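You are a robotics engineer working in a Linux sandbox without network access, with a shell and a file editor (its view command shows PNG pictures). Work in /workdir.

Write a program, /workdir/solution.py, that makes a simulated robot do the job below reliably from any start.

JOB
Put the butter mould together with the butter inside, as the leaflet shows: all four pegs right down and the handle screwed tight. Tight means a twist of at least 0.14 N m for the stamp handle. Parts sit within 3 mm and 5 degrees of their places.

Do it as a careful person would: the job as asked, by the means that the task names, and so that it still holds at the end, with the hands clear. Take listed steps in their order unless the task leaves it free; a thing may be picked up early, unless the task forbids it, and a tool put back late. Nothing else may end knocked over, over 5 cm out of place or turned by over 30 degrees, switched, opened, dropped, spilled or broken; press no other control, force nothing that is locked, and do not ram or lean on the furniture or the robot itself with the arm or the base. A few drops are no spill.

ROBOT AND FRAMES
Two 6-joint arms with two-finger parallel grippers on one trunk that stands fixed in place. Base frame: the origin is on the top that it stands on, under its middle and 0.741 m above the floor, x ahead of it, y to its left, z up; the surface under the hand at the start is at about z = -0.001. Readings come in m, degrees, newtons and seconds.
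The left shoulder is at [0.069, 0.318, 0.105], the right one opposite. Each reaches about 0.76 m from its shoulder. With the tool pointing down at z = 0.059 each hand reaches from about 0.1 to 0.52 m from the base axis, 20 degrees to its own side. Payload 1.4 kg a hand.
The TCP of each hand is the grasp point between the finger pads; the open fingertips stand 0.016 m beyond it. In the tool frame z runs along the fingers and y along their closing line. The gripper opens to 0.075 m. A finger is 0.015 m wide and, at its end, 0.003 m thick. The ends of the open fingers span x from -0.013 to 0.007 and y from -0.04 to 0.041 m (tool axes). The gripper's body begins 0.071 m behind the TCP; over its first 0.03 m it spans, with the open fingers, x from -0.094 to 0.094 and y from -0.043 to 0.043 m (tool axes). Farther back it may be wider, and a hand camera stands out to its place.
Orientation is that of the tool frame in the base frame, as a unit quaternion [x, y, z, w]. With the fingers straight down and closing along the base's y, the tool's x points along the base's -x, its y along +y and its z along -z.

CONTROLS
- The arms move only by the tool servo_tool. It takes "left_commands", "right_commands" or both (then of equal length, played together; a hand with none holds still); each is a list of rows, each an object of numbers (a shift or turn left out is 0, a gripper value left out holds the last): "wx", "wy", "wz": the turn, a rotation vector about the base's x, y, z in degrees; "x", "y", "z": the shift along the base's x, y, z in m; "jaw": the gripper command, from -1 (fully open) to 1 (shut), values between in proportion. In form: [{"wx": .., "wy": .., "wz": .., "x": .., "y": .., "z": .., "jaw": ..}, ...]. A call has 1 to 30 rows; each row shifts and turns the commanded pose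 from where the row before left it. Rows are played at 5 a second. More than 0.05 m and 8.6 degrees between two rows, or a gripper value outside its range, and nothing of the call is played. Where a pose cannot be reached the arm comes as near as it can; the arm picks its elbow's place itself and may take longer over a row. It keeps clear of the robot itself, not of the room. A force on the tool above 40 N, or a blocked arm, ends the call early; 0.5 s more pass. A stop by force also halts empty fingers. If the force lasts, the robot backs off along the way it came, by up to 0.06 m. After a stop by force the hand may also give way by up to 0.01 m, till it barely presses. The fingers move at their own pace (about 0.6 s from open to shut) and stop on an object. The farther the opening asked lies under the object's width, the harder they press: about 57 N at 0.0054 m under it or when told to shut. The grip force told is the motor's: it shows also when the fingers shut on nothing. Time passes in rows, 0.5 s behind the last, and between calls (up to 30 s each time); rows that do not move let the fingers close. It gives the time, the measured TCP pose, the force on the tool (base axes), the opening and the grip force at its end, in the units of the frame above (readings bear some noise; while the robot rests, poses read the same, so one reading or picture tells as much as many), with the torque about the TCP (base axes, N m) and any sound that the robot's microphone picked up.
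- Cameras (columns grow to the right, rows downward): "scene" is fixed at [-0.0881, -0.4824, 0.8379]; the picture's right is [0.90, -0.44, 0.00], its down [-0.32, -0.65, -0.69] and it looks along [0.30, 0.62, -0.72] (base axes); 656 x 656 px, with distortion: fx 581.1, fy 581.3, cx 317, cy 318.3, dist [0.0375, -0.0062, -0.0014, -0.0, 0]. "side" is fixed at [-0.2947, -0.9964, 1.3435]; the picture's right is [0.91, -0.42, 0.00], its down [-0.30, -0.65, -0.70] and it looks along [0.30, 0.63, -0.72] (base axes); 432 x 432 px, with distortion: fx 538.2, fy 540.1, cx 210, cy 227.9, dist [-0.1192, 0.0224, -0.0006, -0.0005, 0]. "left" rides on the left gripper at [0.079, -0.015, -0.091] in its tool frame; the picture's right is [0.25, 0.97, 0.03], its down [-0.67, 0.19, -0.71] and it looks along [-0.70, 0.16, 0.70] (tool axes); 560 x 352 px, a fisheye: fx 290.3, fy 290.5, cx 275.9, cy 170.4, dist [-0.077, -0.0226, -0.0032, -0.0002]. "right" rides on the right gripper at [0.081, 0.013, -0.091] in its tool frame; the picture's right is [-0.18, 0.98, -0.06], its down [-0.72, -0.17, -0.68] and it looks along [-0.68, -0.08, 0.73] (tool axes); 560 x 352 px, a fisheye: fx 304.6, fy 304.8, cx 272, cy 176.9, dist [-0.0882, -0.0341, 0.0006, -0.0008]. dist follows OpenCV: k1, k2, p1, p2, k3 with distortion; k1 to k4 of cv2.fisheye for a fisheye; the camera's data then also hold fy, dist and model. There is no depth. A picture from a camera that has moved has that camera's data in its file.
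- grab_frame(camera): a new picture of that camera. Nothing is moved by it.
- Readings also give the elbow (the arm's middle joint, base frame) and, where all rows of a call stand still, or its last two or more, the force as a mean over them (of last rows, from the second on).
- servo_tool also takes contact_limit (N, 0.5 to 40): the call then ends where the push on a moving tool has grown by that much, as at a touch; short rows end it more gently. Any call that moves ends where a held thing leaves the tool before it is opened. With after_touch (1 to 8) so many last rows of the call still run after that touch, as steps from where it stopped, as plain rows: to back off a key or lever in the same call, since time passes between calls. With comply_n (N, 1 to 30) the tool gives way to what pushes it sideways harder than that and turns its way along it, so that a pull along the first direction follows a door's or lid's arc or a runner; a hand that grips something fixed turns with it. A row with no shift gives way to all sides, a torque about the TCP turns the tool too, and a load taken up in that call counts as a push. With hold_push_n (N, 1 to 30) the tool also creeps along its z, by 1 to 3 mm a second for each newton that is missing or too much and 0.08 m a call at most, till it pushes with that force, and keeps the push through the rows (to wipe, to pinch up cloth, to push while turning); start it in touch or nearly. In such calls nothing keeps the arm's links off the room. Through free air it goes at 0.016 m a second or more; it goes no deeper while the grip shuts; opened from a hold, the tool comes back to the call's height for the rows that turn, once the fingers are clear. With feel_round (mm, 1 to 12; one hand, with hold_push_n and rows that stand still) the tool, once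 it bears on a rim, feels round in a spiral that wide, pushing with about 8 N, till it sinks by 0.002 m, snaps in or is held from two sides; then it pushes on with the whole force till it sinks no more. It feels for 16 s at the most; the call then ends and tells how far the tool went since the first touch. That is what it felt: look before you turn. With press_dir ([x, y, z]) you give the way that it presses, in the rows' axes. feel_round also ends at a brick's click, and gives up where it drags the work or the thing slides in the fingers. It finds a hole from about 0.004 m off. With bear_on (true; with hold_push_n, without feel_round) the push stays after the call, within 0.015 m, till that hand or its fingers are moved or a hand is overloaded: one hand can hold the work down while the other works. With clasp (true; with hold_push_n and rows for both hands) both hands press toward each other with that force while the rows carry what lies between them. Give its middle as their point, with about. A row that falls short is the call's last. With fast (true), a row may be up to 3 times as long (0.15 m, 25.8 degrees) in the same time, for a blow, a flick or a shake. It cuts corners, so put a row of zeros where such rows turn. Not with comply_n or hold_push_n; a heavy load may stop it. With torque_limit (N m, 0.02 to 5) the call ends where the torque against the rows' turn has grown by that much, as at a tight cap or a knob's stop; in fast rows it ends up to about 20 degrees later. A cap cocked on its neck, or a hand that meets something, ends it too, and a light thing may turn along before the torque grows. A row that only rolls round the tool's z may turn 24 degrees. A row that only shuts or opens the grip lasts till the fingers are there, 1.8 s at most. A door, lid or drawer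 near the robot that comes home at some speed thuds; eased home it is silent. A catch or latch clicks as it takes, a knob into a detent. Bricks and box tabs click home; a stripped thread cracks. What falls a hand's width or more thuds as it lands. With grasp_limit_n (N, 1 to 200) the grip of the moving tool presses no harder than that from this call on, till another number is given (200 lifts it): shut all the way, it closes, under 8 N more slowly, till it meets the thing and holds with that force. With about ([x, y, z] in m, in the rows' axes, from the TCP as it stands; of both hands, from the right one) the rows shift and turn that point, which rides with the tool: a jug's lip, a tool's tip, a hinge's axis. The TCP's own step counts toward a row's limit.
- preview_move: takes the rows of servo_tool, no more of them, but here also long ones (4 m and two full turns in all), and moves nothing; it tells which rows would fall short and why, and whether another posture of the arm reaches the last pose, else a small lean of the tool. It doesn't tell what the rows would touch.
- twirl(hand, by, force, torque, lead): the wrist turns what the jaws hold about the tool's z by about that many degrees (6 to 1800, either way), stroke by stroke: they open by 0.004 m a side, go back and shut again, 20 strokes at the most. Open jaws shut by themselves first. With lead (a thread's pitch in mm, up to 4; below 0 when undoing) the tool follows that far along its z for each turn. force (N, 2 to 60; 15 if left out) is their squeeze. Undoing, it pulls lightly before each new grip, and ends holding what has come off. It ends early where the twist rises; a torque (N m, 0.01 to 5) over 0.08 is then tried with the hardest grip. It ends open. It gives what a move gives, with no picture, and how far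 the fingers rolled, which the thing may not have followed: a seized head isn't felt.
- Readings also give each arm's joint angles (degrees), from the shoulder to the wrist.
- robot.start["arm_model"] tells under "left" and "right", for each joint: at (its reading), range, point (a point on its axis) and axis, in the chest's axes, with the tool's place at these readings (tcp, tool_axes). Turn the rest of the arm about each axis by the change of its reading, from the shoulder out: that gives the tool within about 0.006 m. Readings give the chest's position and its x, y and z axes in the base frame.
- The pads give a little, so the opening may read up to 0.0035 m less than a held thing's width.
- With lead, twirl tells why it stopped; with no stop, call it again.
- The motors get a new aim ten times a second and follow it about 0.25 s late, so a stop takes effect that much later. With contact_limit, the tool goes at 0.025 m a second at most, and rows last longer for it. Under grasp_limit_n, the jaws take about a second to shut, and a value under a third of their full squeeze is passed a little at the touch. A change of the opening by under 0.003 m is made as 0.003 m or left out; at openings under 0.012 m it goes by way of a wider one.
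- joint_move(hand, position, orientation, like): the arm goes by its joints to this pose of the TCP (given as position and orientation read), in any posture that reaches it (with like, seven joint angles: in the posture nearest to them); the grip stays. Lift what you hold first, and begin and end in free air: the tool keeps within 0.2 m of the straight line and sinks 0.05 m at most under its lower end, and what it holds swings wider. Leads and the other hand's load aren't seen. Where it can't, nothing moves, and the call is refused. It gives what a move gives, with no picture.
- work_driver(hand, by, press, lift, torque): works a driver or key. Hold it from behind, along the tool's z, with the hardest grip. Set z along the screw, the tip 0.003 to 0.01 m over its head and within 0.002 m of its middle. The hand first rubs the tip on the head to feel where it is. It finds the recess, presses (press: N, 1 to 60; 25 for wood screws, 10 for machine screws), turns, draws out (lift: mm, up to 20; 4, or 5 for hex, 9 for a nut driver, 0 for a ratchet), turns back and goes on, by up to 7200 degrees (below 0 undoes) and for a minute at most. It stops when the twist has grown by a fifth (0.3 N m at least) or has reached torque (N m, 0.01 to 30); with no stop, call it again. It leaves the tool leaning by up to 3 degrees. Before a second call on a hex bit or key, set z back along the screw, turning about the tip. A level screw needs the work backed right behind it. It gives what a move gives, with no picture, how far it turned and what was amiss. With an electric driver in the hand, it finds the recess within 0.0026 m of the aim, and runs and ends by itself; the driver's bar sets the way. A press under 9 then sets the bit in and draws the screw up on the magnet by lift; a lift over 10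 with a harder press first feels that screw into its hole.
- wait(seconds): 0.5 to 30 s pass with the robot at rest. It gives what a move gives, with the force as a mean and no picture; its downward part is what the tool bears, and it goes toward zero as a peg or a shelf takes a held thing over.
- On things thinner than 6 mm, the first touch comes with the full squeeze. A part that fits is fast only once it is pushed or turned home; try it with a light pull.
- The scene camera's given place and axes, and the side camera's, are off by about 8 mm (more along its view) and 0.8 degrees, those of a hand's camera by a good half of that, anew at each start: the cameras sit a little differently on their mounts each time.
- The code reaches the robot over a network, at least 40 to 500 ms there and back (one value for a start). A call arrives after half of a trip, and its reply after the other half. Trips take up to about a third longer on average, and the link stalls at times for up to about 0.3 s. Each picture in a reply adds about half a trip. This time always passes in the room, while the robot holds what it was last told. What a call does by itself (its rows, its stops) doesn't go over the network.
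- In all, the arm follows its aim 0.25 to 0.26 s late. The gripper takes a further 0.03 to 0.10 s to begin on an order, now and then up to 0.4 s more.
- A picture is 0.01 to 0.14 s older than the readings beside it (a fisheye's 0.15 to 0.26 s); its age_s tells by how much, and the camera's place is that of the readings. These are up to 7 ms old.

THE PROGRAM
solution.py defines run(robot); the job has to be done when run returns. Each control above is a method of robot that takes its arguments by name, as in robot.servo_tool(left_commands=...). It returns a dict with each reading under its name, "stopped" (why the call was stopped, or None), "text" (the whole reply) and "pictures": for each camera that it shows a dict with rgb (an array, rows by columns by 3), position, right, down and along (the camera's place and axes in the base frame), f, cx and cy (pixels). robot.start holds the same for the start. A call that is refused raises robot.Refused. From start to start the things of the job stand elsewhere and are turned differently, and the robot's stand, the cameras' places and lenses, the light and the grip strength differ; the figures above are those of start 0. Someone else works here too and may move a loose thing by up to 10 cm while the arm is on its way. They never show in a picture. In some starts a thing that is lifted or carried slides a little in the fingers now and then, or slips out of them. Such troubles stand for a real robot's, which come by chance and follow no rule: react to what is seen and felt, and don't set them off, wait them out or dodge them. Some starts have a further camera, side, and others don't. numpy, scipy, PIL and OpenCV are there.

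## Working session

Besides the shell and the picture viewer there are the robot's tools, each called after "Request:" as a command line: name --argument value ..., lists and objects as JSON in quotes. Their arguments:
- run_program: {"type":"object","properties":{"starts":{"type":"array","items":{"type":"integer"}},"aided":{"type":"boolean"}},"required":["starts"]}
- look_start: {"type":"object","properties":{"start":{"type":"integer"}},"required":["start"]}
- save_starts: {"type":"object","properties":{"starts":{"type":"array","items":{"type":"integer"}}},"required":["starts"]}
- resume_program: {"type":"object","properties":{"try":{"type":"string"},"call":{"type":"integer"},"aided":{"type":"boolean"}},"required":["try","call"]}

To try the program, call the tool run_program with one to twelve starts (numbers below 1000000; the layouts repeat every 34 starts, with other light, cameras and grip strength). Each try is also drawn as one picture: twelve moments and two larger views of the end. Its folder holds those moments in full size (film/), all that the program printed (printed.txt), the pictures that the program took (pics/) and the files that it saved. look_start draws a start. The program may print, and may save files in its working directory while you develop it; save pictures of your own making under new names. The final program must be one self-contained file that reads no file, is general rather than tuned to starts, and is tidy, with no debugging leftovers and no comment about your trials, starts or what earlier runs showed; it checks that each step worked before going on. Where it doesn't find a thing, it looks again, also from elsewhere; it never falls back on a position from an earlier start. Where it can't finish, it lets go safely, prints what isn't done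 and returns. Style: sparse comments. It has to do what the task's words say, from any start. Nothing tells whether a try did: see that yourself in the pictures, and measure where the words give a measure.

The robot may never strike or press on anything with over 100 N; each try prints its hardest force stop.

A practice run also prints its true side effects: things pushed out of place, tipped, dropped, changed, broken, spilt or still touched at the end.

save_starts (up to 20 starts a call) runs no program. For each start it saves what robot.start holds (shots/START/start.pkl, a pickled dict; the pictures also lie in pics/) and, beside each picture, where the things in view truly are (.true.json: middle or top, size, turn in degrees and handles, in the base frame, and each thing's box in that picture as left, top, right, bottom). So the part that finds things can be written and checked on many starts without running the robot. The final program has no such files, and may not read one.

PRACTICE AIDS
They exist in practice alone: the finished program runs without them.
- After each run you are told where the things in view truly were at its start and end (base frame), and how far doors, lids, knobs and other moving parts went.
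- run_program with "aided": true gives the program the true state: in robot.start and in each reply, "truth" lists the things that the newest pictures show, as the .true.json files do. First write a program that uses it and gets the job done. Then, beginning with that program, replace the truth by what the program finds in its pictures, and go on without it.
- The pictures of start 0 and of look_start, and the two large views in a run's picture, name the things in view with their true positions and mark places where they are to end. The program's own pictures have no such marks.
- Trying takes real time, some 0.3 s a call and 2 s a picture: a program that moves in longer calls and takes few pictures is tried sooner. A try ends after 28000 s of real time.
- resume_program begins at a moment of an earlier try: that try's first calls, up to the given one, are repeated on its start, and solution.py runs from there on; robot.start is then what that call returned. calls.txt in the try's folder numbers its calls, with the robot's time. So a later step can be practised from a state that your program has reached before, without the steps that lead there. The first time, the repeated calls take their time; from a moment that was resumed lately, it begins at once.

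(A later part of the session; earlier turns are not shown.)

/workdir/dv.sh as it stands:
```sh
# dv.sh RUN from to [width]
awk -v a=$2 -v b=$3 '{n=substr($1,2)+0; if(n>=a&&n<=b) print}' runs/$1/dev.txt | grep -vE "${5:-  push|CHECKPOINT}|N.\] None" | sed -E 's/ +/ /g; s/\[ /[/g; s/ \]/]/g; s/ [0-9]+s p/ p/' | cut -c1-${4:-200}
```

```bash
cd /workdir && sh dv.sh 030_start311 0 330 170 | head -120; cat runs/030_start311/printed.txt | tail -5; ls runs/030_start311
```

```text
[18 p5 m-1] parking [65. -14. -14. -8. 0. 0.] 4
[33 p9 m-1] parking [-65. -14. -14. -8. 0. 0.] 8
[37 p11 m11] find leaflet True 0.80+0.96 [640.5 -283.6 136.9] None 
[37 p11 m23] find jar True 0.51+0.92 [749.7 167.7 68.5] left 
[37 p11 m35] find tile True 1.01+0.89 [368.2 -513.1 4.5] None err [-13.2 -6.9 -0.5]
[37 p11 m47] find board True 0.88+0.93 [223.9 -232.5 18.1] right err [-3.9 2.5 -3.1]
[39 p12 m50] find board True 0.70+0.91 [218.8 -235.2 18.1] right err [1.2 5.2 -3.1]
[41 p13 m51] tune right [0.] [220.7 -234.3 -0.] [-0. 0.2 -0.1 -0.5 1.6 -0.6]
[43 p14 m52] tune right [0.6 0.6] [219.5 -233.2 -0.] [-0.1 0.4 -0.2 -0.7 2.2 1.]
[46 p15 m53] tune right [0.6 0.7 0.3] [219.5 -232.8 -0.] [-0.1 0.4 -0.4 -0.5 2.4 1.1]
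[48 p16 m54] tune right [0.7 0.7 0.3 0.4] [219.3 -232.9 -0.] [-0.1 0.5 -0.5 -0.5 2.4 1.]
[52 p17 m55] tune right [1.1 0.6 0.6 0.5 1.1] [219. -233. -0.] [-0.1 0.5 -1. -0.1 2.4 0.8]
[54 p18 m56] tune right [1.2 0.8 0.7 0.6 1.2 0.8] [219.3 -233. -0.] [-0. 0.5 -0.9 -0.2 2.4 0.6]
[57 p19 m57] tune right [1.3 1. 0.7 0.5 1.3 0.8 0.9] [219.4 -233. -0.] [-0.1 0.6 -0.7 -0.4 2.4 0.7]
[60 p20 m58] tune right [1.3 1. 0.7 0.6 1.2 1.2 1. 1.4] [219. -233.5 -0.] [0. 0.6 -0.9 -0.3 2.4 0.7]
[65 p21 m59] tune left [0.] [223.7 -233.5 -0.] [-0.1 0.3 0.3 2.1 0.9 -0.]
[68 p22 m60] tune left [0.1 0.1] [223.6 -231.5 -0.] [0.1 0.4 0.3 2.7 0.5 -1.3]
[70 p23 m61] tune left [0.2 0.1 0.2] [222.9 -231. -0.] [0. 0.4 0.5 2.5 0.3 -1.4]
[73 p24 m62] tune left [0.6 0.6 0.4 0.8] [224.5 -230.4 -0.] [-0.1 0.7 0.3 2.4 0.3 -1.2]
[76 p25 m63] tune left [1.3 0.6 0.5 1.2 1.2] [224.5 -230.5 -0.] [-0. 0.7 0.3 2.4 0.4 -1.5]
[79 p26 m64] tune left [2.9 0.6 0.6 1.8 1. 1.7] [216.3 -233.2 -0.] [-0.1 1. 0. 2.3 0.2 -1.4]
[81 p27 m65] tune left [3.4 0.9 0.6 1.8 1.1 1.7 1.7] [217.2 -232. -0.] [-0.1 0.9 0.4 2.3 0.1 -1.1]
[83 p28 m66] tune left [3.4 0.9 1. 1.6 1.1 2.5 2.4 2.2] [218.6 -233.4 -0.] [-0.1 1.5 -0.3 2.3 0.2 -0.8]
[83 p28 m78] find leaflet True 0.79+0.95 [641.1 -283.3 136.9] None err [10.9 -12.7 -3.9]
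[83 p28 m82] find jar False 0.31+0.88 [749.7 167.7 68.5] None 
[83 p28 m94] find tile True 1.02+0.89 [369.6 -512.3 4.5] None err [-14.6 -7.7 -0.5]
[83 p28 m106] find rack True 0.53+0.78 [353.7 38.1 11.2] None err [2.3 11.9 -0.2]
[85 p29 m109] find rack False 0.34+0.50 [353.7 38.1 11.2] None err [2.3 11.9 -0.2]
[87 p30 m112] find rack False 0.35+0.55 [353.7 38.1 11.2] None err [2.3 11.9 -0.2]
[91 p31 m115] find rack False -0.04+0.17 [353.7 38.1 11.2] None err [2.3 11.9 -0.2]
[94 p32 m118] find rack False 0.05+0.16 [353.7 38.1 11.2] None err [2.3 11.9 -0.2]
[99 p33 m121] find rack False 0.34+0.45 [353.7 38.1 11.2] None err [2.3 11.9 -0.2]
[103 p34 m124] find rack False 0.32+0.55 [353.7 38.1 11.2] None err [2.3 11.9 -0.2]
[107 p35 m127] find rack False -0.07+0.19 [353.7 38.1 11.2] None err [2.3 11.9 -0.2]
[111 p36 m130] find rack False 0.01+0.20 [353.7 38.1 11.2] None err [2.3 11.9 -0.2]
[115 p37 m133] find rack False 0.04+0.15 [353.7 38.1 11.2] None err [2.3 11.9 -0.2]
[119 p38 m136] find rack False 0.00+0.00 [353.7 38.1 11.2] None err [2.3 11.9 -0.2]
[121 p39 m139] find rack False 0.17+0.69 [353.7 38.1 11.2] None err [2.3 11.9 -0.2]
[125 p40 m142] find rack False 0.39+0.63 [353.7 38.1 11.2] None err [2.3 11.9 -0.2]
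[130 p41 m145] find rack False 0.05+0.12 [353.7 38.1 11.2] None err [2.3 11.9 -0.2]
[133 p41 m145] find rack False 0.00+0.00 [353.7 38.1 11.2] None err [2.3 11.9 -0.2]
[135 p42 m148] find rack False 0.01+0.06 [353.7 38.1 11.2] None err [2.3 11.9 -0.2]
[139 p43 m151] find rack False -0.17+0.23 [353.7 38.1 11.2] None err [2.3 11.9 -0.2]
[143 p44 m154] find rack False 0.03+0.23 [353.7 38.1 11.2] None 
[147 p45 m157] find rack False -0.12+0.20 [353.7 38.1 11.2] None err [2.3 11.9 -0.2]
[151 p46 m160] find rack False 0.03+0.25 [353.7 38.1 11.2] None err [2.3 11.9 -0.2]
[155 p47 m160] find rack False 0.00+0.00 [353.7 38.1 11.2] None err [2.3 11.9 -0.2]
[159 p48 m163] find rack False 0.02+0.17 [353.7 38.1 11.2] None 
[163 p49 m166] find rack False 0.00+0.00 [353.7 38.1 11.2] None err [2.3 11.9 -0.2]
[167 p50 m169] find rack False -0.07+0.12 [353.7 38.1 11.2] None 
[171 p51 m172] find rack False 0.07+0.22 [353.7 38.1 11.2] None 
[175 p52 m175] find rack False 0.03+0.29 [353.7 38.1 11.2] None err [2.3 11.9 -0.2]
[179 p53 m175] find rack False 0.00+0.00 [353.7 38.1 11.2] None 
[183 p54 m178] find rack False -0.07+0.14 [353.7 38.1 11.2] None 
[187 p55 m181] find rack False 0.02+0.19 [353.7 38.1 11.2] None 
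[191 p56 m184] find rack False 0.04+0.41 [353.7 38.1 11.2] None 
[195 p57 m187] find rack False 0.00+0.00 [353.7 38.1 11.2] None 
[199 p58 m190] find rack False 0.06+0.23 [353.7 38.1 11.2] None 
[203 p59 m193] find rack False 0.06+0.33 [353.7 38.1 11.2] None 
[207 p60 m196] find rack False 0.00+0.00 [353.7 38.1 11.2] None 
[211 p61 m199] find rack False -0.07+0.18 [353.7 38.1 11.2] None 
[215 p62 m202] find rack False -0.04+0.11 [353.7 38.1 11.2] None err [2.3 11.9 -0.2]
[219 p63 m205] find rack False -0.07+0.20 [353.7 38.1 11.2] None err [2.3 11.9 -0.2]
[221 p64 m208] find rack False 0.38+0.54 [353.7 38.1 11.2] None err [2.3 11.9 -0.2]
[225 p65 m211] find rack False 0.30+0.65 [353.7 38.1 11.2] None err [2.3 11.9 -0.2]
[229 p66 m214] find rack False 0.03+0.21 [353.7 38.1 11.2] None err [2.3 11.9 -0.2]
[233 p67 m217] find rack False -0.01+0.16 [353.7 38.1 11.2] None err [2.3 11.9 -0.2]
[237 p68 m217] find rack False 0.00+0.00 [353.7 38.1 11.2] None err [2.3 11.9 -0.2]
[241 p69 m220] find rack False -0.09+0.24 [353.7 38.1 11.2] None err [2.3 11.9 -0.2]
[243 p70 m223] find rack False 0.17+0.59 [353.7 38.1 11.2] None err [2.3 11.9 -0.2]
[247 p71 m226] find rack False 0.38+0.54 [353.7 38.1 11.2] None err [2.3 11.9 -0.2]
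[249 p71 m226] find rack False 0.00+0.00 [353.7 38.1 11.2] None err [2.3 11.9 -0.2]
[249 p71 m226] find rack False 0.00+0.00 [353.7 38.1 11.2] None err [2.3 11.9 -0.2]
[251 p72 m229] find rack False -0.01+0.21 [353.7 38.1 11.2] None err [2.3 11.9 -0.2]
[255 p73 m232] find rack False 0.00+0.00 [353.7 38.1 11.2] None err [2.3 11.9 -0.2]
[259 p74 m235] find rack False -0.02+0.23 [353.7 38.1 11.2] None 
[263 p75 m238] find rack False 0.02+0.23 [353.7 38.1 11.2] None 
[267 p76 m241] find rack False 0.02+0.15 [353.7 38.1 11.2] None err [2.3 11.9 -0.2]
[271 p77 m241] find rack False 0.00+0.00 [353.7 38.1 11.2] None err [2.3 11.9 -0.2]
[275 p78 m244] find rack False -0.02+0.10 [353.7 38.1 11.2] None 
[279 p79 m247] find rack False 0.00+0.00 [353.7 38.1 11.2] None err [2.3 11.9 -0.2]
[283 p80 m250] find rack False -0.03+0.19 [353.7 38.1 11.2] None 
[287 p81 m253] find rack False 0.08+0.20 [353.7 38.1 11.2] None 
[291 p82 m256] find rack False 0.02+0.29 [353.7 38.1 11.2] None err [2.3 11.9 -0.2]
[295 p83 m256] find rack False 0.00+0.00 [353.7 38.1 11.2] None 
[299 p84 m259] find rack False -0.04+0.15 [353.7 38.1 11.2] None 
[303 p85 m262] find rack False -0.04+0.22 [353.7 38.1 11.2] None 
[307 p86 m265] find rack False 0.04+0.38 [353.7 38.1 11.2] None 
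[311 p87 m268] find rack False 0.00+0.00 [353.7 38.1 11.2] None 
[315 p88 m271] find rack False -0.08+0.16 [353.7 38.1 11.2] None 
[319 p89 m274] find rack False -0.11+0.19 [353.7 38.1 11.2] None 
[323 p90 m274] find rack False 0.00+0.00 [353.7 38.1 11.2] None 
[327 p91 m277] find rack False 0.00+0.00 [353.7 38.1 11.2] None 
[327 p91 m277] Traceback (most recent call last):
 File "solution.py", line 2287, in run
 job.work()
 ~~~~~~~~^^
 File "solution.py", line 2230, in work
 self.survey()
 ~~~~~~~~~~~^^
 File "solution.py", line 1465, in survey
 self.discover(views, kind)
 ~~~~~~~~~~~~~^^^^^^^^^^^^^
 File "solution.py", line 1400, in discover
 raise Trouble(f"the {kind} is not to be found")
<run_path>.Trouble: the rack is not to be found

[330 p92 m277] VERDICT side 292.9/16, side 346.1/15, piece 204.0/117, piece 239.0/75, peg 165.8/0, peg 199.4/0, peg 237.8/0, peg 278.0/0, block 349.7/35, stamp 241.9/85, 
[330 p92 m277] END cpu 83
Giving up: the rack is not to be found.
Not done: long side not in its place, end piece not in its place, long side not in its place, end piece not in its place, peg not in its place, peg not in its place, peg not in its place, peg not in its place, butter not in its place, stamp not in its place, handle not in its place, handle not tight.
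calls.txt
dev.txt
film
film.png
log.pkl
pics
printed.txt
solution.py
```

```bash
cd /workdir && cat src/a_geom.py src/b_shapes.py src/c_fit.py src/g_scene.py
```

```text
"""Assembles the butter mould. Lengths are in mm and angles in degrees unless named otherwise."""
import contextlib
import itertools

import cv2
import numpy as np
from scipy.linalg import block_diag
from scipy.optimize import least_squares, linear_sum_assignment
from scipy.spatial import ConvexHull
from scipy.spatial.transform import Rotation

X, Y, Z = np.eye(3)
RAD = np.pi / 180
HANDS = ("left", "right")


# ---------------------------------------------------------------- geometry

def first(items):
    return items[0]


def rot(v):
    return cv2.Rodrigues(np.asarray(v, float) * RAD)[0]


def rotvec(R):
    return Rotation.from_matrix(R).as_rotvec() / RAD


def attitudes(angles):
    """Rotations from roll, pitch and yaw."""
    return Rotation.from_euler("xyz", list(angles), degrees=True).as_matrix()


def pose(p=(0, 0, 0), R=None):
    T = np.eye(4)
    T[:3, 3] = p
    if R is not None:
        T[:3, :3] = R
    return T


def turn(v):
    return pose(R=rot(v))


def flat(x, y, z, yaw):
    return pose((x, y, z), rot(Z * yaw))


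def inv(T):
    return pose(-T[:3, 3] @ T[:3, :3], T[:3, :3].T)


def apply(T, points):
    return np.asarray(points, float) @ T[:3, :3].T + T[:3, 3]


def twist(d):
    return pose(d[:3], rot(d[3:]))


def offset(A, B):
    """Shift and turn that lead from pose A to pose B, in the axes of A."""
    D = inv(A) @ B
    return np.r_[D[:3, 3], rotvec(D[:3, :3])]


def norm(v):
    return np.linalg.norm(v, axis=-1)


def unit(v):
    return v / np.maximum(norm(v), 1e-12)[..., None]


def heading(v):
    return np.arctan2(v[1], v[0]) / RAD


def angle(a, b):
    return np.arccos(np.clip(unit(a) @ unit(b), -1, 1)) / RAD


class Solid:
    """Convex hull of some points, with its face planes and its edges."""

    def __init__(self, points, paint=None):
        self.points = points = np.asarray(points, float)
        self.paint = paint
        hull = ConvexHull(points)
        self.planes = np.unique(hull.equations.round(6), axis=0)
        ends, sides = [], []
        for i, around in enumerate(hull.neighbors):
            for k, j in enumerate(around):
                if i < j and hull.equations[i, :3] @ hull.equations[j, :3] < 1 - 1e-7:
                    ends.append(np.delete(hull.simplices[i], k))
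                    sides.append(hull.equations[[i, j], :3])
        self.ends, self.sides = np.array(ends), np.array(sides)
        self.centre = (points.min(0) + points.max(0)) / 2
        self.radius = norm(points - self.centre).max()

    def distance(self, points):
        return (points @ self.planes[:, :3].T + self.planes[:, 3]).max(-1)

    def hides(self, eye, points, grow):
        rays = points - eye
        hidden = norm(np.cross(unit(rays), self.centre - eye)) < self.radius + max(grow, 0)
        if hidden.any():
            slope = rays[hidden] @ self.planes[:, :3].T + 1e-12
            t = (grow - self.planes[:, :3] @ eye - self.planes[:, 3]) / slope
            enter = np.where(slope < 0, t, 0).max(1).clip(0)
            hidden[hidden] = enter < np.where(slope > 0, t, 1).min(1).clip(None, 1)
        return hidden


def box(x, y, z, paint=None):
    x, y = [(-a, a) if np.isscalar(a) else a for a in (x, y)]
    return Solid(list(itertools.product(x, y, z)), paint)


def ring(radius, z, x=0, count=24):
    a = np.arange(count) * 2 * np.pi / count
    return np.c_[x + radius * np.cos(a), radius * np.sin(a), np.full(count, z)]


def lathe(profile, paint=None):
    return Solid(np.vstack([ring(r, z) for r, z in profile]), paint)


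class Shape:
    """A rigid thing: convex solids, and marks (closed outlines drawn on upward faces)."""

    def __init__(self, solids, marks=()):
        self.solids = solids
        self.ends = np.vstack([s.points[s.ends] for s in solids]
                              + [np.stack([m, np.roll(m, 1, 0)], 1) for m in marks])
        self.sides = np.vstack([s.sides for s in solids] + [np.tile(Z, (len(m), 2, 1)) for m in marks])
        bend = (self.sides[:, 0] * self.sides[:, 1]).sum(1)
        self.mark = bend > 1 - 1e-9
        self.sharp = (bend < 0.5) | self.mark
        self.points = np.vstack([s.points for s in solids])
        self.centre = (self.points.min(0) + self.points.max(0)) / 2
        self.radius = norm(self.points - self.centre).max()
        rim = np.vstack([self.points, self.ends.mean(1)])
        self.outposts = rim[np.unique((rim / 12).round(), axis=0, return_index=True)[1]]

    def distance(self, points):
        return np.min([s.distance(points) for s in self.solids], 0)

    def gap(self, points):
        """Like distance, but closer to the truth round corners."""
        boxes = [norm(points - points.clip(s.points.min(0), s.points.max(0))) for s in self.solids]
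        planes = [s.distance(points) for s in self.solids]
        return np.where(np.greater(planes, 0), np.maximum(boxes, planes), planes).min(0)

    def hides(self, eye, points, grow):
        return np.any([s.hides(eye, points, grow) for s in self.solids], 0)

    def edges(self, eye, step):
        """Points on the edges seen from eye, step radians apart: place, normal, whether on an outline."""
        a, b = self.ends[:, 0], self.ends[:, 1]
        front = np.einsum("eki,ei->ek", self.sides, eye - a) > 0
        outline = front[:, 0] != front[:, 1]
        span = norm(unit(a - eye) - unit(b - eye)) * (outline | front[:, 0] & self.sharp)
        total = np.cumsum(span)
        at = np.arange(step / 2, total[-1], step)
        e = np.searchsorted(total, at)
        points = b[e] + (a - b)[e] * ((total[e] - at) / span[e])[:, None]
        u, v = self.sides[e, 0], self.sides[e, 1]
        normals = unit(np.cross(points - eye, (b - a)[e]))
        normals *= np.where((normals * (u + v)).sum(1) < 0, -1, 1)[:, None]
        past = unit(u - v) * 0.3
        seam = np.minimum(self.distance(points + past), self.distance(points - past)) < -0.01
        keep = ~seam & ~self.hides(eye, points, -0.05)
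        return points[keep], normals[keep], outline[e][keep], e[keep]


class Picture:
    def __init__(self, data):
        self.rgb = np.asarray(data["rgb"], np.uint8)
        axes = Rotation.from_matrix(np.c_[data["right"], data["down"], data["along"]]).as_matrix()
        self.pose = pose(np.asarray(data["position"]) * 1000, axes)
        self.f = data["f"]
        self.scale = np.array([data["f"], data.get("fy", data["f"])])
        self.middle = np.array([data["cx"], data["cy"]])
        self.dist = np.asarray(data.get("dist", np.zeros(5)), float)
        self.fisheye = data.get("model") == "fisheye"
        self.smooth = cv2.GaussianBlur(self.rgb.astype(np.float32), (0, 0), 0.6)

    def project(self, points):
        """Pixels of points in the camera's axes, and which of them lie in the picture."""
        x, y, z = np.moveaxis(points, -1, 0)
        r = np.hypot(x, y) + 1e-9
        theta = np.arctan2(r, z)
        k = self.dist
        if self.fisheye:
            s = theta * np.polyval([*k[::-1], 1], np.minimum(theta, 1.15) ** 2) / r
            u, v = x * s, y * s
        else:
            x, y = x / np.maximum(z, 1e-6), y / np.maximum(z, 1e-6)
            r2 = np.minimum(x * x + y * y, 4)
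            s = 1 + r2 * (k[0] + r2 * (k[1] + r2 * k[4]))
            u = x * s + 2 * k[2] * x * y + k[3] * (r2 + 2 * x * x)
            v = y * s + 2 * k[3] * x * y + k[2] * (r2 + 2 * y * y)
        uv = np.stack([u, v], -1) * self.scale + self.middle
        size = np.array(self.rgb.shape[1::-1])
        inside = (theta < 1.08) & (uv > 1).all(-1) & (uv < size - 2).all(-1)
        if self.fisheye:
            inside &= norm(uv - self.middle) < 0.49 * size[0]
        return uv, inside

    def sample(self, image, points):
        uv, inside = self.project(points)
        values = cv2.remap(image, uv.astype(np.float32), None, cv2.INTER_LINEAR, borderMode=cv2.BORDER_REPLICATE)
        return values, inside


# ---------------------------------------------------------------- the things' shapes

def finger(side):
    def section(z, back, inner, outer):
        return [(x, side * y, z) for x in (5.7, back) for y in (inner, outer)]

    kink = section(-11.1, -29.7, 0.92, 7.62)
    return Shape([Solid(section(15.15, 5.5, -0.6, 2.7) + section(12.95, -7.5, -0.47, 3.11) + kink),
                  Solid(kink + section(-48.5, -64.4, 3.1, 23.2) + section(-64, -78.7, 4.0, 23.2))])


def tenon(side):
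    return Solid([(side * x, y, z) for x, cut in ((55, 0), (84.3, 0), (89, 2.3))
                  for y in (cut - 6.9, 6.9 - cut) for z in (20.2 + cut, 43.9 - cut)], "pale")


def pat(x, y, z, r):
    corner = unit(np.array([v for v in itertools.product((0, 1.0), repeat=3) if max(v)])) * r + (x - r, y - r, z - r)
    return Solid(np.vstack([corner * s + Z * z for s in itertools.product(SIGNS, repeat=3)]), "pale")


def page(x, up, wide, high):
    """Corners of a rectangle on the leaflet."""
    return apply(pose((0, -96, 3), rot(X * 62.1)), [(x + a * wide, up + b * high, 0) for a in SIGNS for b in SIGNS])


SIGNS = (-1, 1)
FINGERS = {side: finger(side) for side in SIGNS}
PAD = np.array([-3.0, 0, 6])
PALM = Shape([box((-94, 8), 66, (-110, -61))])
STAND = Shape([lathe([(52, 0), (52, 38), (34, 80)]), Solid(np.vstack([ring(28, 70), ring(36, 600, -190)]))]
              + [Solid(pat(48, 122, 48, 47).points + (60, s * 300, -19)) for s in SIGNS])
PLATES = ("long side", "end piece")
SLOTS = (("end piece", -78, 6), ("end piece", -26, 6), ("long side", 26, 7), ("long side", 78, 7))
SHAPES = {
    "board": Shape([box(129.6, 74.6, (4.8, 20), "pale"), box(54.7, 28.4, (20, 30), "pale")]
                   + [box(50, (s * 45, s * 53.8), (20, 31.5), "pale") for s in SIGNS]),
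    "rack": Shape([box(60, 99.5, (1, 9.8), "dark")]
                  + [box(49.7, (y + s * (t + 0.2), y + s * (t + 8)), (9.8, 21.5), "dark")
                     for _, y, t in SLOTS for s in SIGNS]),
    "peg holder": Shape([box(90, 25, (1, 35.7), "pale")]),
    "long side": Shape([box(55, 6.9, (0.2, 63.8), "pale"), tenon(1), tenon(-1)],
                       [ring(3.5, 43.9, s * 75.6) for s in SIGNS]),
    "end piece": Shape([box(62, 6, z, "red") for z in ((0.2, 19.3), (45, 64))]
                       + [box(x, 6, (19.3, 45), "red") for x in (28.7, (44.3, 62), (-62, -44.3))]),
    "peg": Shape([lathe([(6.9, 30), (6.9, 64.9), (4.9, 68)], "dark"), lathe([(1.9, 0), (3.3, 5), (3.3, 30)], "dark")]),
    "butter": Shape([pat(51.9, 26, 22, 5.5)]),
    "stamp": Shape([box(53.5, 27.8, (0.5, 14.7), "red"), lathe([(5.9, 14.7), (5.9, 27.3), (4.5, 31.8)], "pale")]),
    "handle": Shape([lathe([(14.1, 0.3), (13.8, 3), (12.6, 19.6)], "pale"),
                     lathe([(12.6, 19.6), (16.55, 27.7), (17.5, 37.3), (16, 46), (10, 50.7)], "pale")]),
    "tile": Shape([box(70, 42, (1, 8), "white")]),
    "leaflet": Shape([Solid(np.vstack([page(0, 151.5, 210, 151.5) + Y * y for y in (0, 3)]), "paper")]),
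    "jar": Shape([lathe([(55.5, 0), (55.5, 121)], "paper"), lathe([(57, 121), (57, 137)], "brown")]),
}
PRINTS = [page(*picture) for picture in ((-152, 220, 32, 16), (-52, 222, 28, 22), (48, 218, 32, 20), (-150, 122, 34, 22),
                                         (-52, 132, 28, 22), (45, 112, 32, 14), (-100, 50, 38, 26), (101, 48, 58, 34))]


# ---------------------------------------------------------------- fitting shapes to pictures

class Node:
    """A frame in a tree that hangs from the camera. A fit may move it within its spread, or by a covariance."""

    def __init__(self, parent, T, shape=None, spread=None, margin=0.0, traced=True):
        self.parent, self.T, self.prior = parent, T.copy(), T.copy()
        self.shape, self.margin, self.traced = shape, margin, traced
        self.scatter = np.diag(np.repeat(spread, 6 // len(spread)) ** 2 + 1e-6) if np.ndim(spread) == 1 else spread
        self.support, self.count, self.hits = 0, 0, np.zeros((0, 3))

    def chain(self):
        return (self.parent.chain() if self.parent else []) + [self]

    def seen(self):
        return self.parent.seen() @ self.T if self.parent else self.T


def unhidden(points, nodes, owner):
    free = np.ones(len(points), bool)
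    for other in nodes:
        if other.shape and other is not owner and free.any():
            back = inv(other.seen())
            free[free] = ~other.shape.hides(back[:3, 3], apply(back, points[free]), other.margin - 0.1)
    return free


def trace(picture, node, nodes, step=4.0):
    """The visible edge points of a node in the camera's axes."""
    T = node.seen()
    points, normals, outline, edge = node.shape.edges(inv(T)[:3, 3], step / picture.f)
    points, normals = apply(T, points), normals @ T[:3, :3].T
    keep = picture.project(points)[1]
    keep[keep] = unhidden(points[keep] - 0.6 * unit(points[keep]), nodes, node)
    return points[keep], normals[keep], outline[keep], edge[keep]


def find_edges(picture, points, normals, reach, count=4):
    """The strongest steps in colour across each edge point: offsets in pixels, and weights."""
    rays = unit(points)
    pitch = 0.5 if reach < 6 else 1.0
    across = np.arange(-reach - 2, reach + 2.1, pitch)
    lines = rays[:, None] + across[:, None] * normals[:, None] / picture.f
    along = np.cross(rays, normals)[:, None] * 1.5 / picture.f
    (before, _), (level, inside), (after, _) = [picture.sample(picture.smooth, lines + k * along) for k in (-1, 0, 1)]
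    level = (before + level + after) / 3
    slope = norm(np.gradient(level, pitch, axis=1))
    a, b, c = slope[:, :-2], slope[:, 1:-1], slope[:, 2:]
    peak = (b > a) & (b >= c) & inside[:, :-2] & inside[:, 2:]
    place = across[1:-1] + pitch * 0.5 * (a - c) / np.minimum(a - 2 * b + c, -1e-6) * peak
    contrast = ((slope - norm(after - before) / 3).clip(0) / (level.mean(-1) + 30))[:, 1:-1] * peak
    weight = contrast ** 2 / (contrast ** 2 + 0.06 ** 2) * (0.6 + contrast.clip(0, 0.4))
    best = np.argsort(-weight, 1)[:, :count]
    return np.take_along_axis(place, best, 1), np.take_along_axis(weight, best, 1)


def fit(picture, nodes, reaches=(10, 5, 3), step=4.0):
    """Moves the nodes until their edges lie on the picture's. Each node is left with its share of edges found."""
    free = [n for n in nodes if n.scatter is not None]
    traced = [n for n in nodes if n.shape and n.traced]
    stiffness = block_diag(*[np.linalg.inv(n.scatter) for n in free])
    for reach in reaches:
        parts = [trace(picture, n, nodes, step) for n in traced]
        owner = np.concatenate([np.full(len(p[0]), i) for i, p in enumerate(parts)])
        points, normals, outline, edge = [np.concatenate(a) for a in zip(*parts)]
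        if len(points) < 5:
            return
        places, weights = find_edges(picture, points, normals, reach)
        weights *= np.where(outline, 1, 0.6)[:, None]
        pull = normals * (picture.f / norm(points))[:, None]
        J = np.zeros((len(points), 6 * len(free)))
        for k, node in enumerate(free):
            rows = np.isin(owner, [i for i, n in enumerate(traced) if node in n.chain()])
            T = node.seen()
            J[rows, 6 * k:6 * k + 3] = pull[rows] @ T[:3, :3]
            J[rows, 6 * k + 3:6 * k + 6] = np.cross(points[rows] - T[:3, 3], pull[rows]) @ T[:3, :3] * RAD
        home = np.concatenate([offset(n.T, n.prior) for n in free])
        d = np.zeros(len(home))
        for width in np.geomspace(reach / 2, max(reach / 6, 0.7), 8):
            miss = places - (J @ d)[:, None]
            share = weights * np.exp(-0.5 * (miss / width) ** 2)
            share /= share.sum(1, keepdims=True) + 0.15
            trust = share.sum(1) / (1 + width ** 2)
            aim = (share * places).sum(1) / (share.sum(1) + 1e-9)
            H = J.T @ (J * trust[:, None]) + stiffness
            d = np.linalg.solve(H, J.T @ (trust * aim) + stiffness @ home)
        scatter = np.linalg.inv(H)
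        for k, node in enumerate(free):
            node.T = node.T @ twist(d[6 * k:6 * k + 6])
            node.scatter = scatter[6 * k:6 * k + 6, 6 * k:6 * k + 6]
    found = (weights * (np.abs(miss) < 1.3)).max(1) > 0.2
    for i, node in enumerate(traced):
        rows = (owner == i) & outline
        node.count, node.hits = int(rows.sum()), points[rows & found]
        node.support = len(node.hits) / (node.count + 1)
        rows = owner == i  #DEV
        node.dbg = (points[rows], normals[rows], edge[rows], aim[rows], share.sum(1)[rows], (J @ d)[rows], found[rows])  #DEV


# ---------------------------------------------------------------- the things on the table

def level(shift, yaw, give=0.0):
    """Spread of a thing that stands on a level face."""
    return shift, shift, give, give, give, yaw


class Thing:
    """T is its pose on what carries it: another thing, an arm, or the table (None)."""

    def __init__(self, kind, T, parent=None, spread=None):
        self.kind, self.shape = kind, SHAPES[kind]
        self.origin = T  # where it stood when a hand last came for it
        self.rest(parent, T, spread)

    def rest(self, parent, T, spread=None):
        """From now on the thing is expected within a spread of this pose."""
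        self.parent, self.T, self.expected, self.spread = parent, T, T, spread

    def world(self):
        return self.parent.world() @ self.T if self.parent else self.T

    def centre(self):
        return apply(self.world(), self.shape.centre)

    def root(self):
        return self.parent.root() if isinstance(self.parent, Thing) else self


class View:
    """A picture, and how the arms stood when it was taken."""

    def __init__(self, data, arms, arm=None):
        self.picture, self.arm = Picture(data), arm
        if arm:
            self.read, self.way, self.width, self.slack = arm.read, arm.way, arm.width, arm.slack
        else:
            self.slack = pose(Z * ERROR_MEAN[4, 2])
        self.postures = [(a, a.q, a.width) for a in arms]
        self.paints = self.strange = None

    def mount(self):
        return self.arm.mount if self.arm else pose()

    def unslacked(self):
        if not self.arm:
            return self.picture.pose
        return true_pose(self.arm.hand, self.arm.errors, self.arm.angles(self.read) - PLAY * self.way)

    def eye(self):
        return self.slack @ self.unslacked() @ self.mount()


def gripper(tool, width, traced=False):
    fingers = [Node(tool, pose(Y * s * width / 2), FINGERS[s], margin=0 if traced else 1.2, traced=traced) for s in SIGNS]
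    return [tool, Node(tool, pose(), PALM, traced=False)] + fingers


class Match:
    """Fits the things named in spreads to a view, starting from guesses. The other things only hide them."""

    def __init__(self, view, things, spreads, doubt, reaches, guesses=()):
        self.view, self.spreads = view, spreads
        tool = Node(None, inv(view.mount()))
        self.slack = Node(tool, pose(), spread=doubt)
        self.nodes = {view.arm: tool, None: Node(self.slack, inv(view.slack @ view.unslacked()))}
        pivots = [self.slack]

        def node(thing):
            if thing not in self.nodes:
                if isinstance(thing, Arm):
                    self.nodes[thing] = Node(node(None), thing.world())
                else:
                    T = guesses[thing] if thing in guesses else thing.T
                    about = pose(PAD if thing.parent is view.arm is not None else apply(T, thing.shape.centre))
                    pivots.append(Node(node(thing.parent), about, spread=spreads.get(thing)))
                    if thing.parent and thing not in guesses:
                        pivots[-1].prior = thing.expected @ inv(T) @ about
                    self.nodes[thing] = Node(pivots[-1], inv(about) @ T, thing.shape, margin=2 * (thing not in spreads),
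                                             traced=thing in spreads)
            return self.nodes[thing]

        self.shapes = [node(t) for t in things] + (gripper(tool, view.width) if view.arm else [])
        fit(view.picture, pivots + self.shapes, reaches)

    def pose(self, thing):
        return self.nodes[thing].parent.T @ self.nodes[thing].T

    def support(self, *things):
        """The share of the things' outlines that the picture shows."""
        nodes = [self.nodes[t] for t in things]
        return sum(n.support * (n.count + 1) for n in nodes) / (sum(n.count for n in nodes) + 4)

    def merit(self, thing):
        """Like support, but an edge that another thing accounts for tells less, and the colour tells too."""
        node, view, shares = self.nodes[thing], self.view, [0]
        if not len(node.hits):
            return 0
        for solid in thing.shape.solids:
            points = apply(node.seen(), 0.6 * solid.points[::1 + len(solid.points) // 16] + 0.4 * solid.centre)
            pixels, inside = view.picture.project(points)
            u, v = pixels[inside & unhidden(points, self.shapes, node)].round().astype(int).T
            shares += list(0.2 * paint_shares(view)[solid.paint][v, u] - 0.4 * paint_shares(view)["table"][v, u])
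        return self.support(thing) * (0.6 + 0.4 * view.picture.sample(view.strange, node.hits[None])[0].mean()) + np.mean(shares)

    def tool(self):
        return inv(self.slack.T @ self.nodes[None].T)

    def accept(self):
        for thing in self.spreads:
            thing.T = self.pose(thing)
        self.view.slack = self.tool() @ inv(self.view.unslacked())


class Scene:
    def __init__(self, robot):
        self.robot = robot
        self.arms = [Arm(robot, hand) for hand in HANDS]
        self.things, self.walls = [], np.zeros((0, 3))
        self.random = np.random.default_rng(0)
        for arm in self.arms:
            data = robot.start["pictures"].get(arm.hand) or robot.grab_frame(camera=arm.hand)["pictures"][arm.hand]
            arm.mount = inv(arm.read) @ Picture(data).pose

    def view(self, camera):
        arm = next((a for a in self.arms if a.hand == camera), None)
        return View(self.robot.grab_frame(camera=camera)["pictures"][camera], self.arms, arm)

    def family(self, root):
        return sorted((t for t in self.things if t.root() is root), key=lambda t: t is not root)

    def other(self, arm):
        return self.arms[arm is self.arms[0]]

    def inland(self, points):
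        """How far points are from where a wall may stand."""
        return -(points[..., :2] @ self.walls[:, :2].T + self.walls[:, 2]).max(-1, initial=-130)

    def distance(self, points, ignore=(), table=True):
        """How far points are from the walls, from the table and from the things."""
        result = np.minimum(points[..., 2] + 130 * (not table), self.inland(points))
        for thing in self.things:
            if thing not in ignore:
                shape, local = thing.shape, apply(inv(thing.world()), points)
                near = norm(local - local.clip(shape.points.min(0), shape.points.max(0))) < result
                result[near] = np.minimum(result[near], shape.gap(local[near]))
        return result

    def clearance(self, arm, q, width, ignore=(), load=None, beside=None):
        """The least room round the arm and round points that it carries. The other arm is as it is, or as beside."""
        (centres, radii), other, ignore = arm.balls(q, width), self.other(arm), [*ignore, arm.held]
        far, far_radii = other.balls((other.q if beside is None else beside)[None], other.width)
        rooms = [(self.distance(centres[:, :-2], ignore) - radii[:-2]).min(1), 2 * arm.own_room(q, centres, radii),
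                 (norm(centres[:, :, None] - far) - radii[:, None] - far_radii).min((1, 2)) - 8]
        if load is not None:
            points = np.array([apply(T, load) for T in arm.place(q)])
            own = norm(points[:, :, None] - centres[:, None, -5:]) - radii[-5:]
            rooms += [self.distance(points, ignore).min(1), STAND.distance(points).min(1) + 10, own.min((1, 2))]
        return np.min(rooms, 0)

    def route(self, arm, goal, margin=25):
        """Joint angles that lead to the goal with room to spare, or None."""
        def raised(q, by):
            return np.clip(q + (0, -by, 0, by, 0, 0), np.minimum(LOW, q), np.maximum(HIGH - 1, q))

        def tucked(q):
            return TUCKED + q * (1, 0, 0, 0, 0, 1)

        start = arm.q
        lifts = sorted(itertools.product((0, 7, 15, 28), repeat=2), key=sum)
        paths = [[start, raised(start, a), raised(goal, b), goal] for a, b in lifts]
        paths += [[*path[:2], tucked(start), tucked(goal), *path[2:]] for path in paths]
        paths.append([start, arm.reach(lifted(arm.world(), 45)), *paths[-1][2:]])
        detours = (start + goal) / 2 + self.random.normal((0, -15, 0, 0, 0, 0), (25, 15, 20, 20, 25, 40), (120, 6))
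        paths += [[start, q, goal] for q in detours.clip(LOW + 3, HIGH - 3)]
        best, chosen = -0.6 * margin, None
        for tried, path in enumerate(paths):
            q = np.vstack([np.linspace(a, b, int(abs(b - a).max() / 3) + 2) for a, b in zip(path, path[1:])])
            room = self.clearance(arm, arm.bounded(q), arm.width, load=arm.cargo())
            room = np.min([room, 10 * arm.spare(q)[:, 2] + 60, 2 * outreach(arm.hand, q) - 150], 0)
            gone = np.r_[0, np.cumsum(abs(np.diff(q, axis=0)).max(1))]
            needed = np.minimum(np.minimum(room[0] + 0.5 * gone, room[-1] + 0.5 * (gone[-1] - gone)) - 2, margin)
            spare = (room - needed).min()
            if spare > best and room.min() > min(room[0], room[-1], 8) - 2 and arm.spare(q).min() > -12:
                best, chosen = spare, np.array(path[1:])
            if best >= -margin * (tried > 30):
                break
        return chosen

    def travel(self, arm, goal, margin=25):
        for extra in (0, 20):
            path = self.route(arm, goal, margin + extra)
            if path is None and goal is not arm.parking:
                self.park(arm)
                path = self.route(arm, goal, margin + extra)
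            if path is None:
                log("NOWAY", arm.q, goal, self.clearance(arm, np.array([arm.q, goal]), arm.width, load=arm.cargo()))  #DEV
                raise Trouble("there is no free way for the arm")
            done = arm.follow(path, 22 if arm.held or extra else 32)
            arm.slack = pose()
            if done:
                return
        raise Trouble("the arm is stopped on its way")

    def park(self, arm):
        if abs(arm.q - arm.bounded(arm.parking)).max() > 5:
            self.travel(arm, arm.parking)
            arm.relax()

    def viewpoints(self, arm, target, near, count):
        """Postures from which the hand's camera sees a point past the fingers, the close and steep ones first."""
        def gazes():
            tools = forward(arm.hand, q + arm.errors[0])
            return (tools @ arm.mount)[:, :3, 3], tools[:, :3, :3] @ unit(np.array([-0.5, 0, 1]))

        q = self.random.uniform((0, -50, -62, -75, -60, -112), (0, 60, 65, -5, 60, 112), (30000, 6))
        eyes, gaze = gazes()
        hits = eyes + gaze * (target - eyes)[:, 2:] / gaze[:, 2:]
        q[:, 0] = (heading(target - FOOT[arm.hand]) - heading((hits - FOOT[arm.hand]).T) + 180) % 360 - 180
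        eyes, gaze = gazes()
        rays, far = unit(target - eyes), norm(target - eyes)
        ahead = (rays * gaze).sum(1)
        good = (ahead > 0.96) & (far > near) & (rays[:, 2] < -0.45) & (eyes[:, 2] > 190) & (abs(q[:, 0]) < 130)
        q = q[good][np.argsort((far + 400 * rays[:, 2] - 2500 * ahead)[good])][:4 * count]
        q = q[(arm.spare(q).min(1) > 0) & (outreach(arm.hand, q) > 100)]
        return q[self.clearance(arm, q, 75, load=arm.cargo()) > 50][:count] if len(q) else q
```

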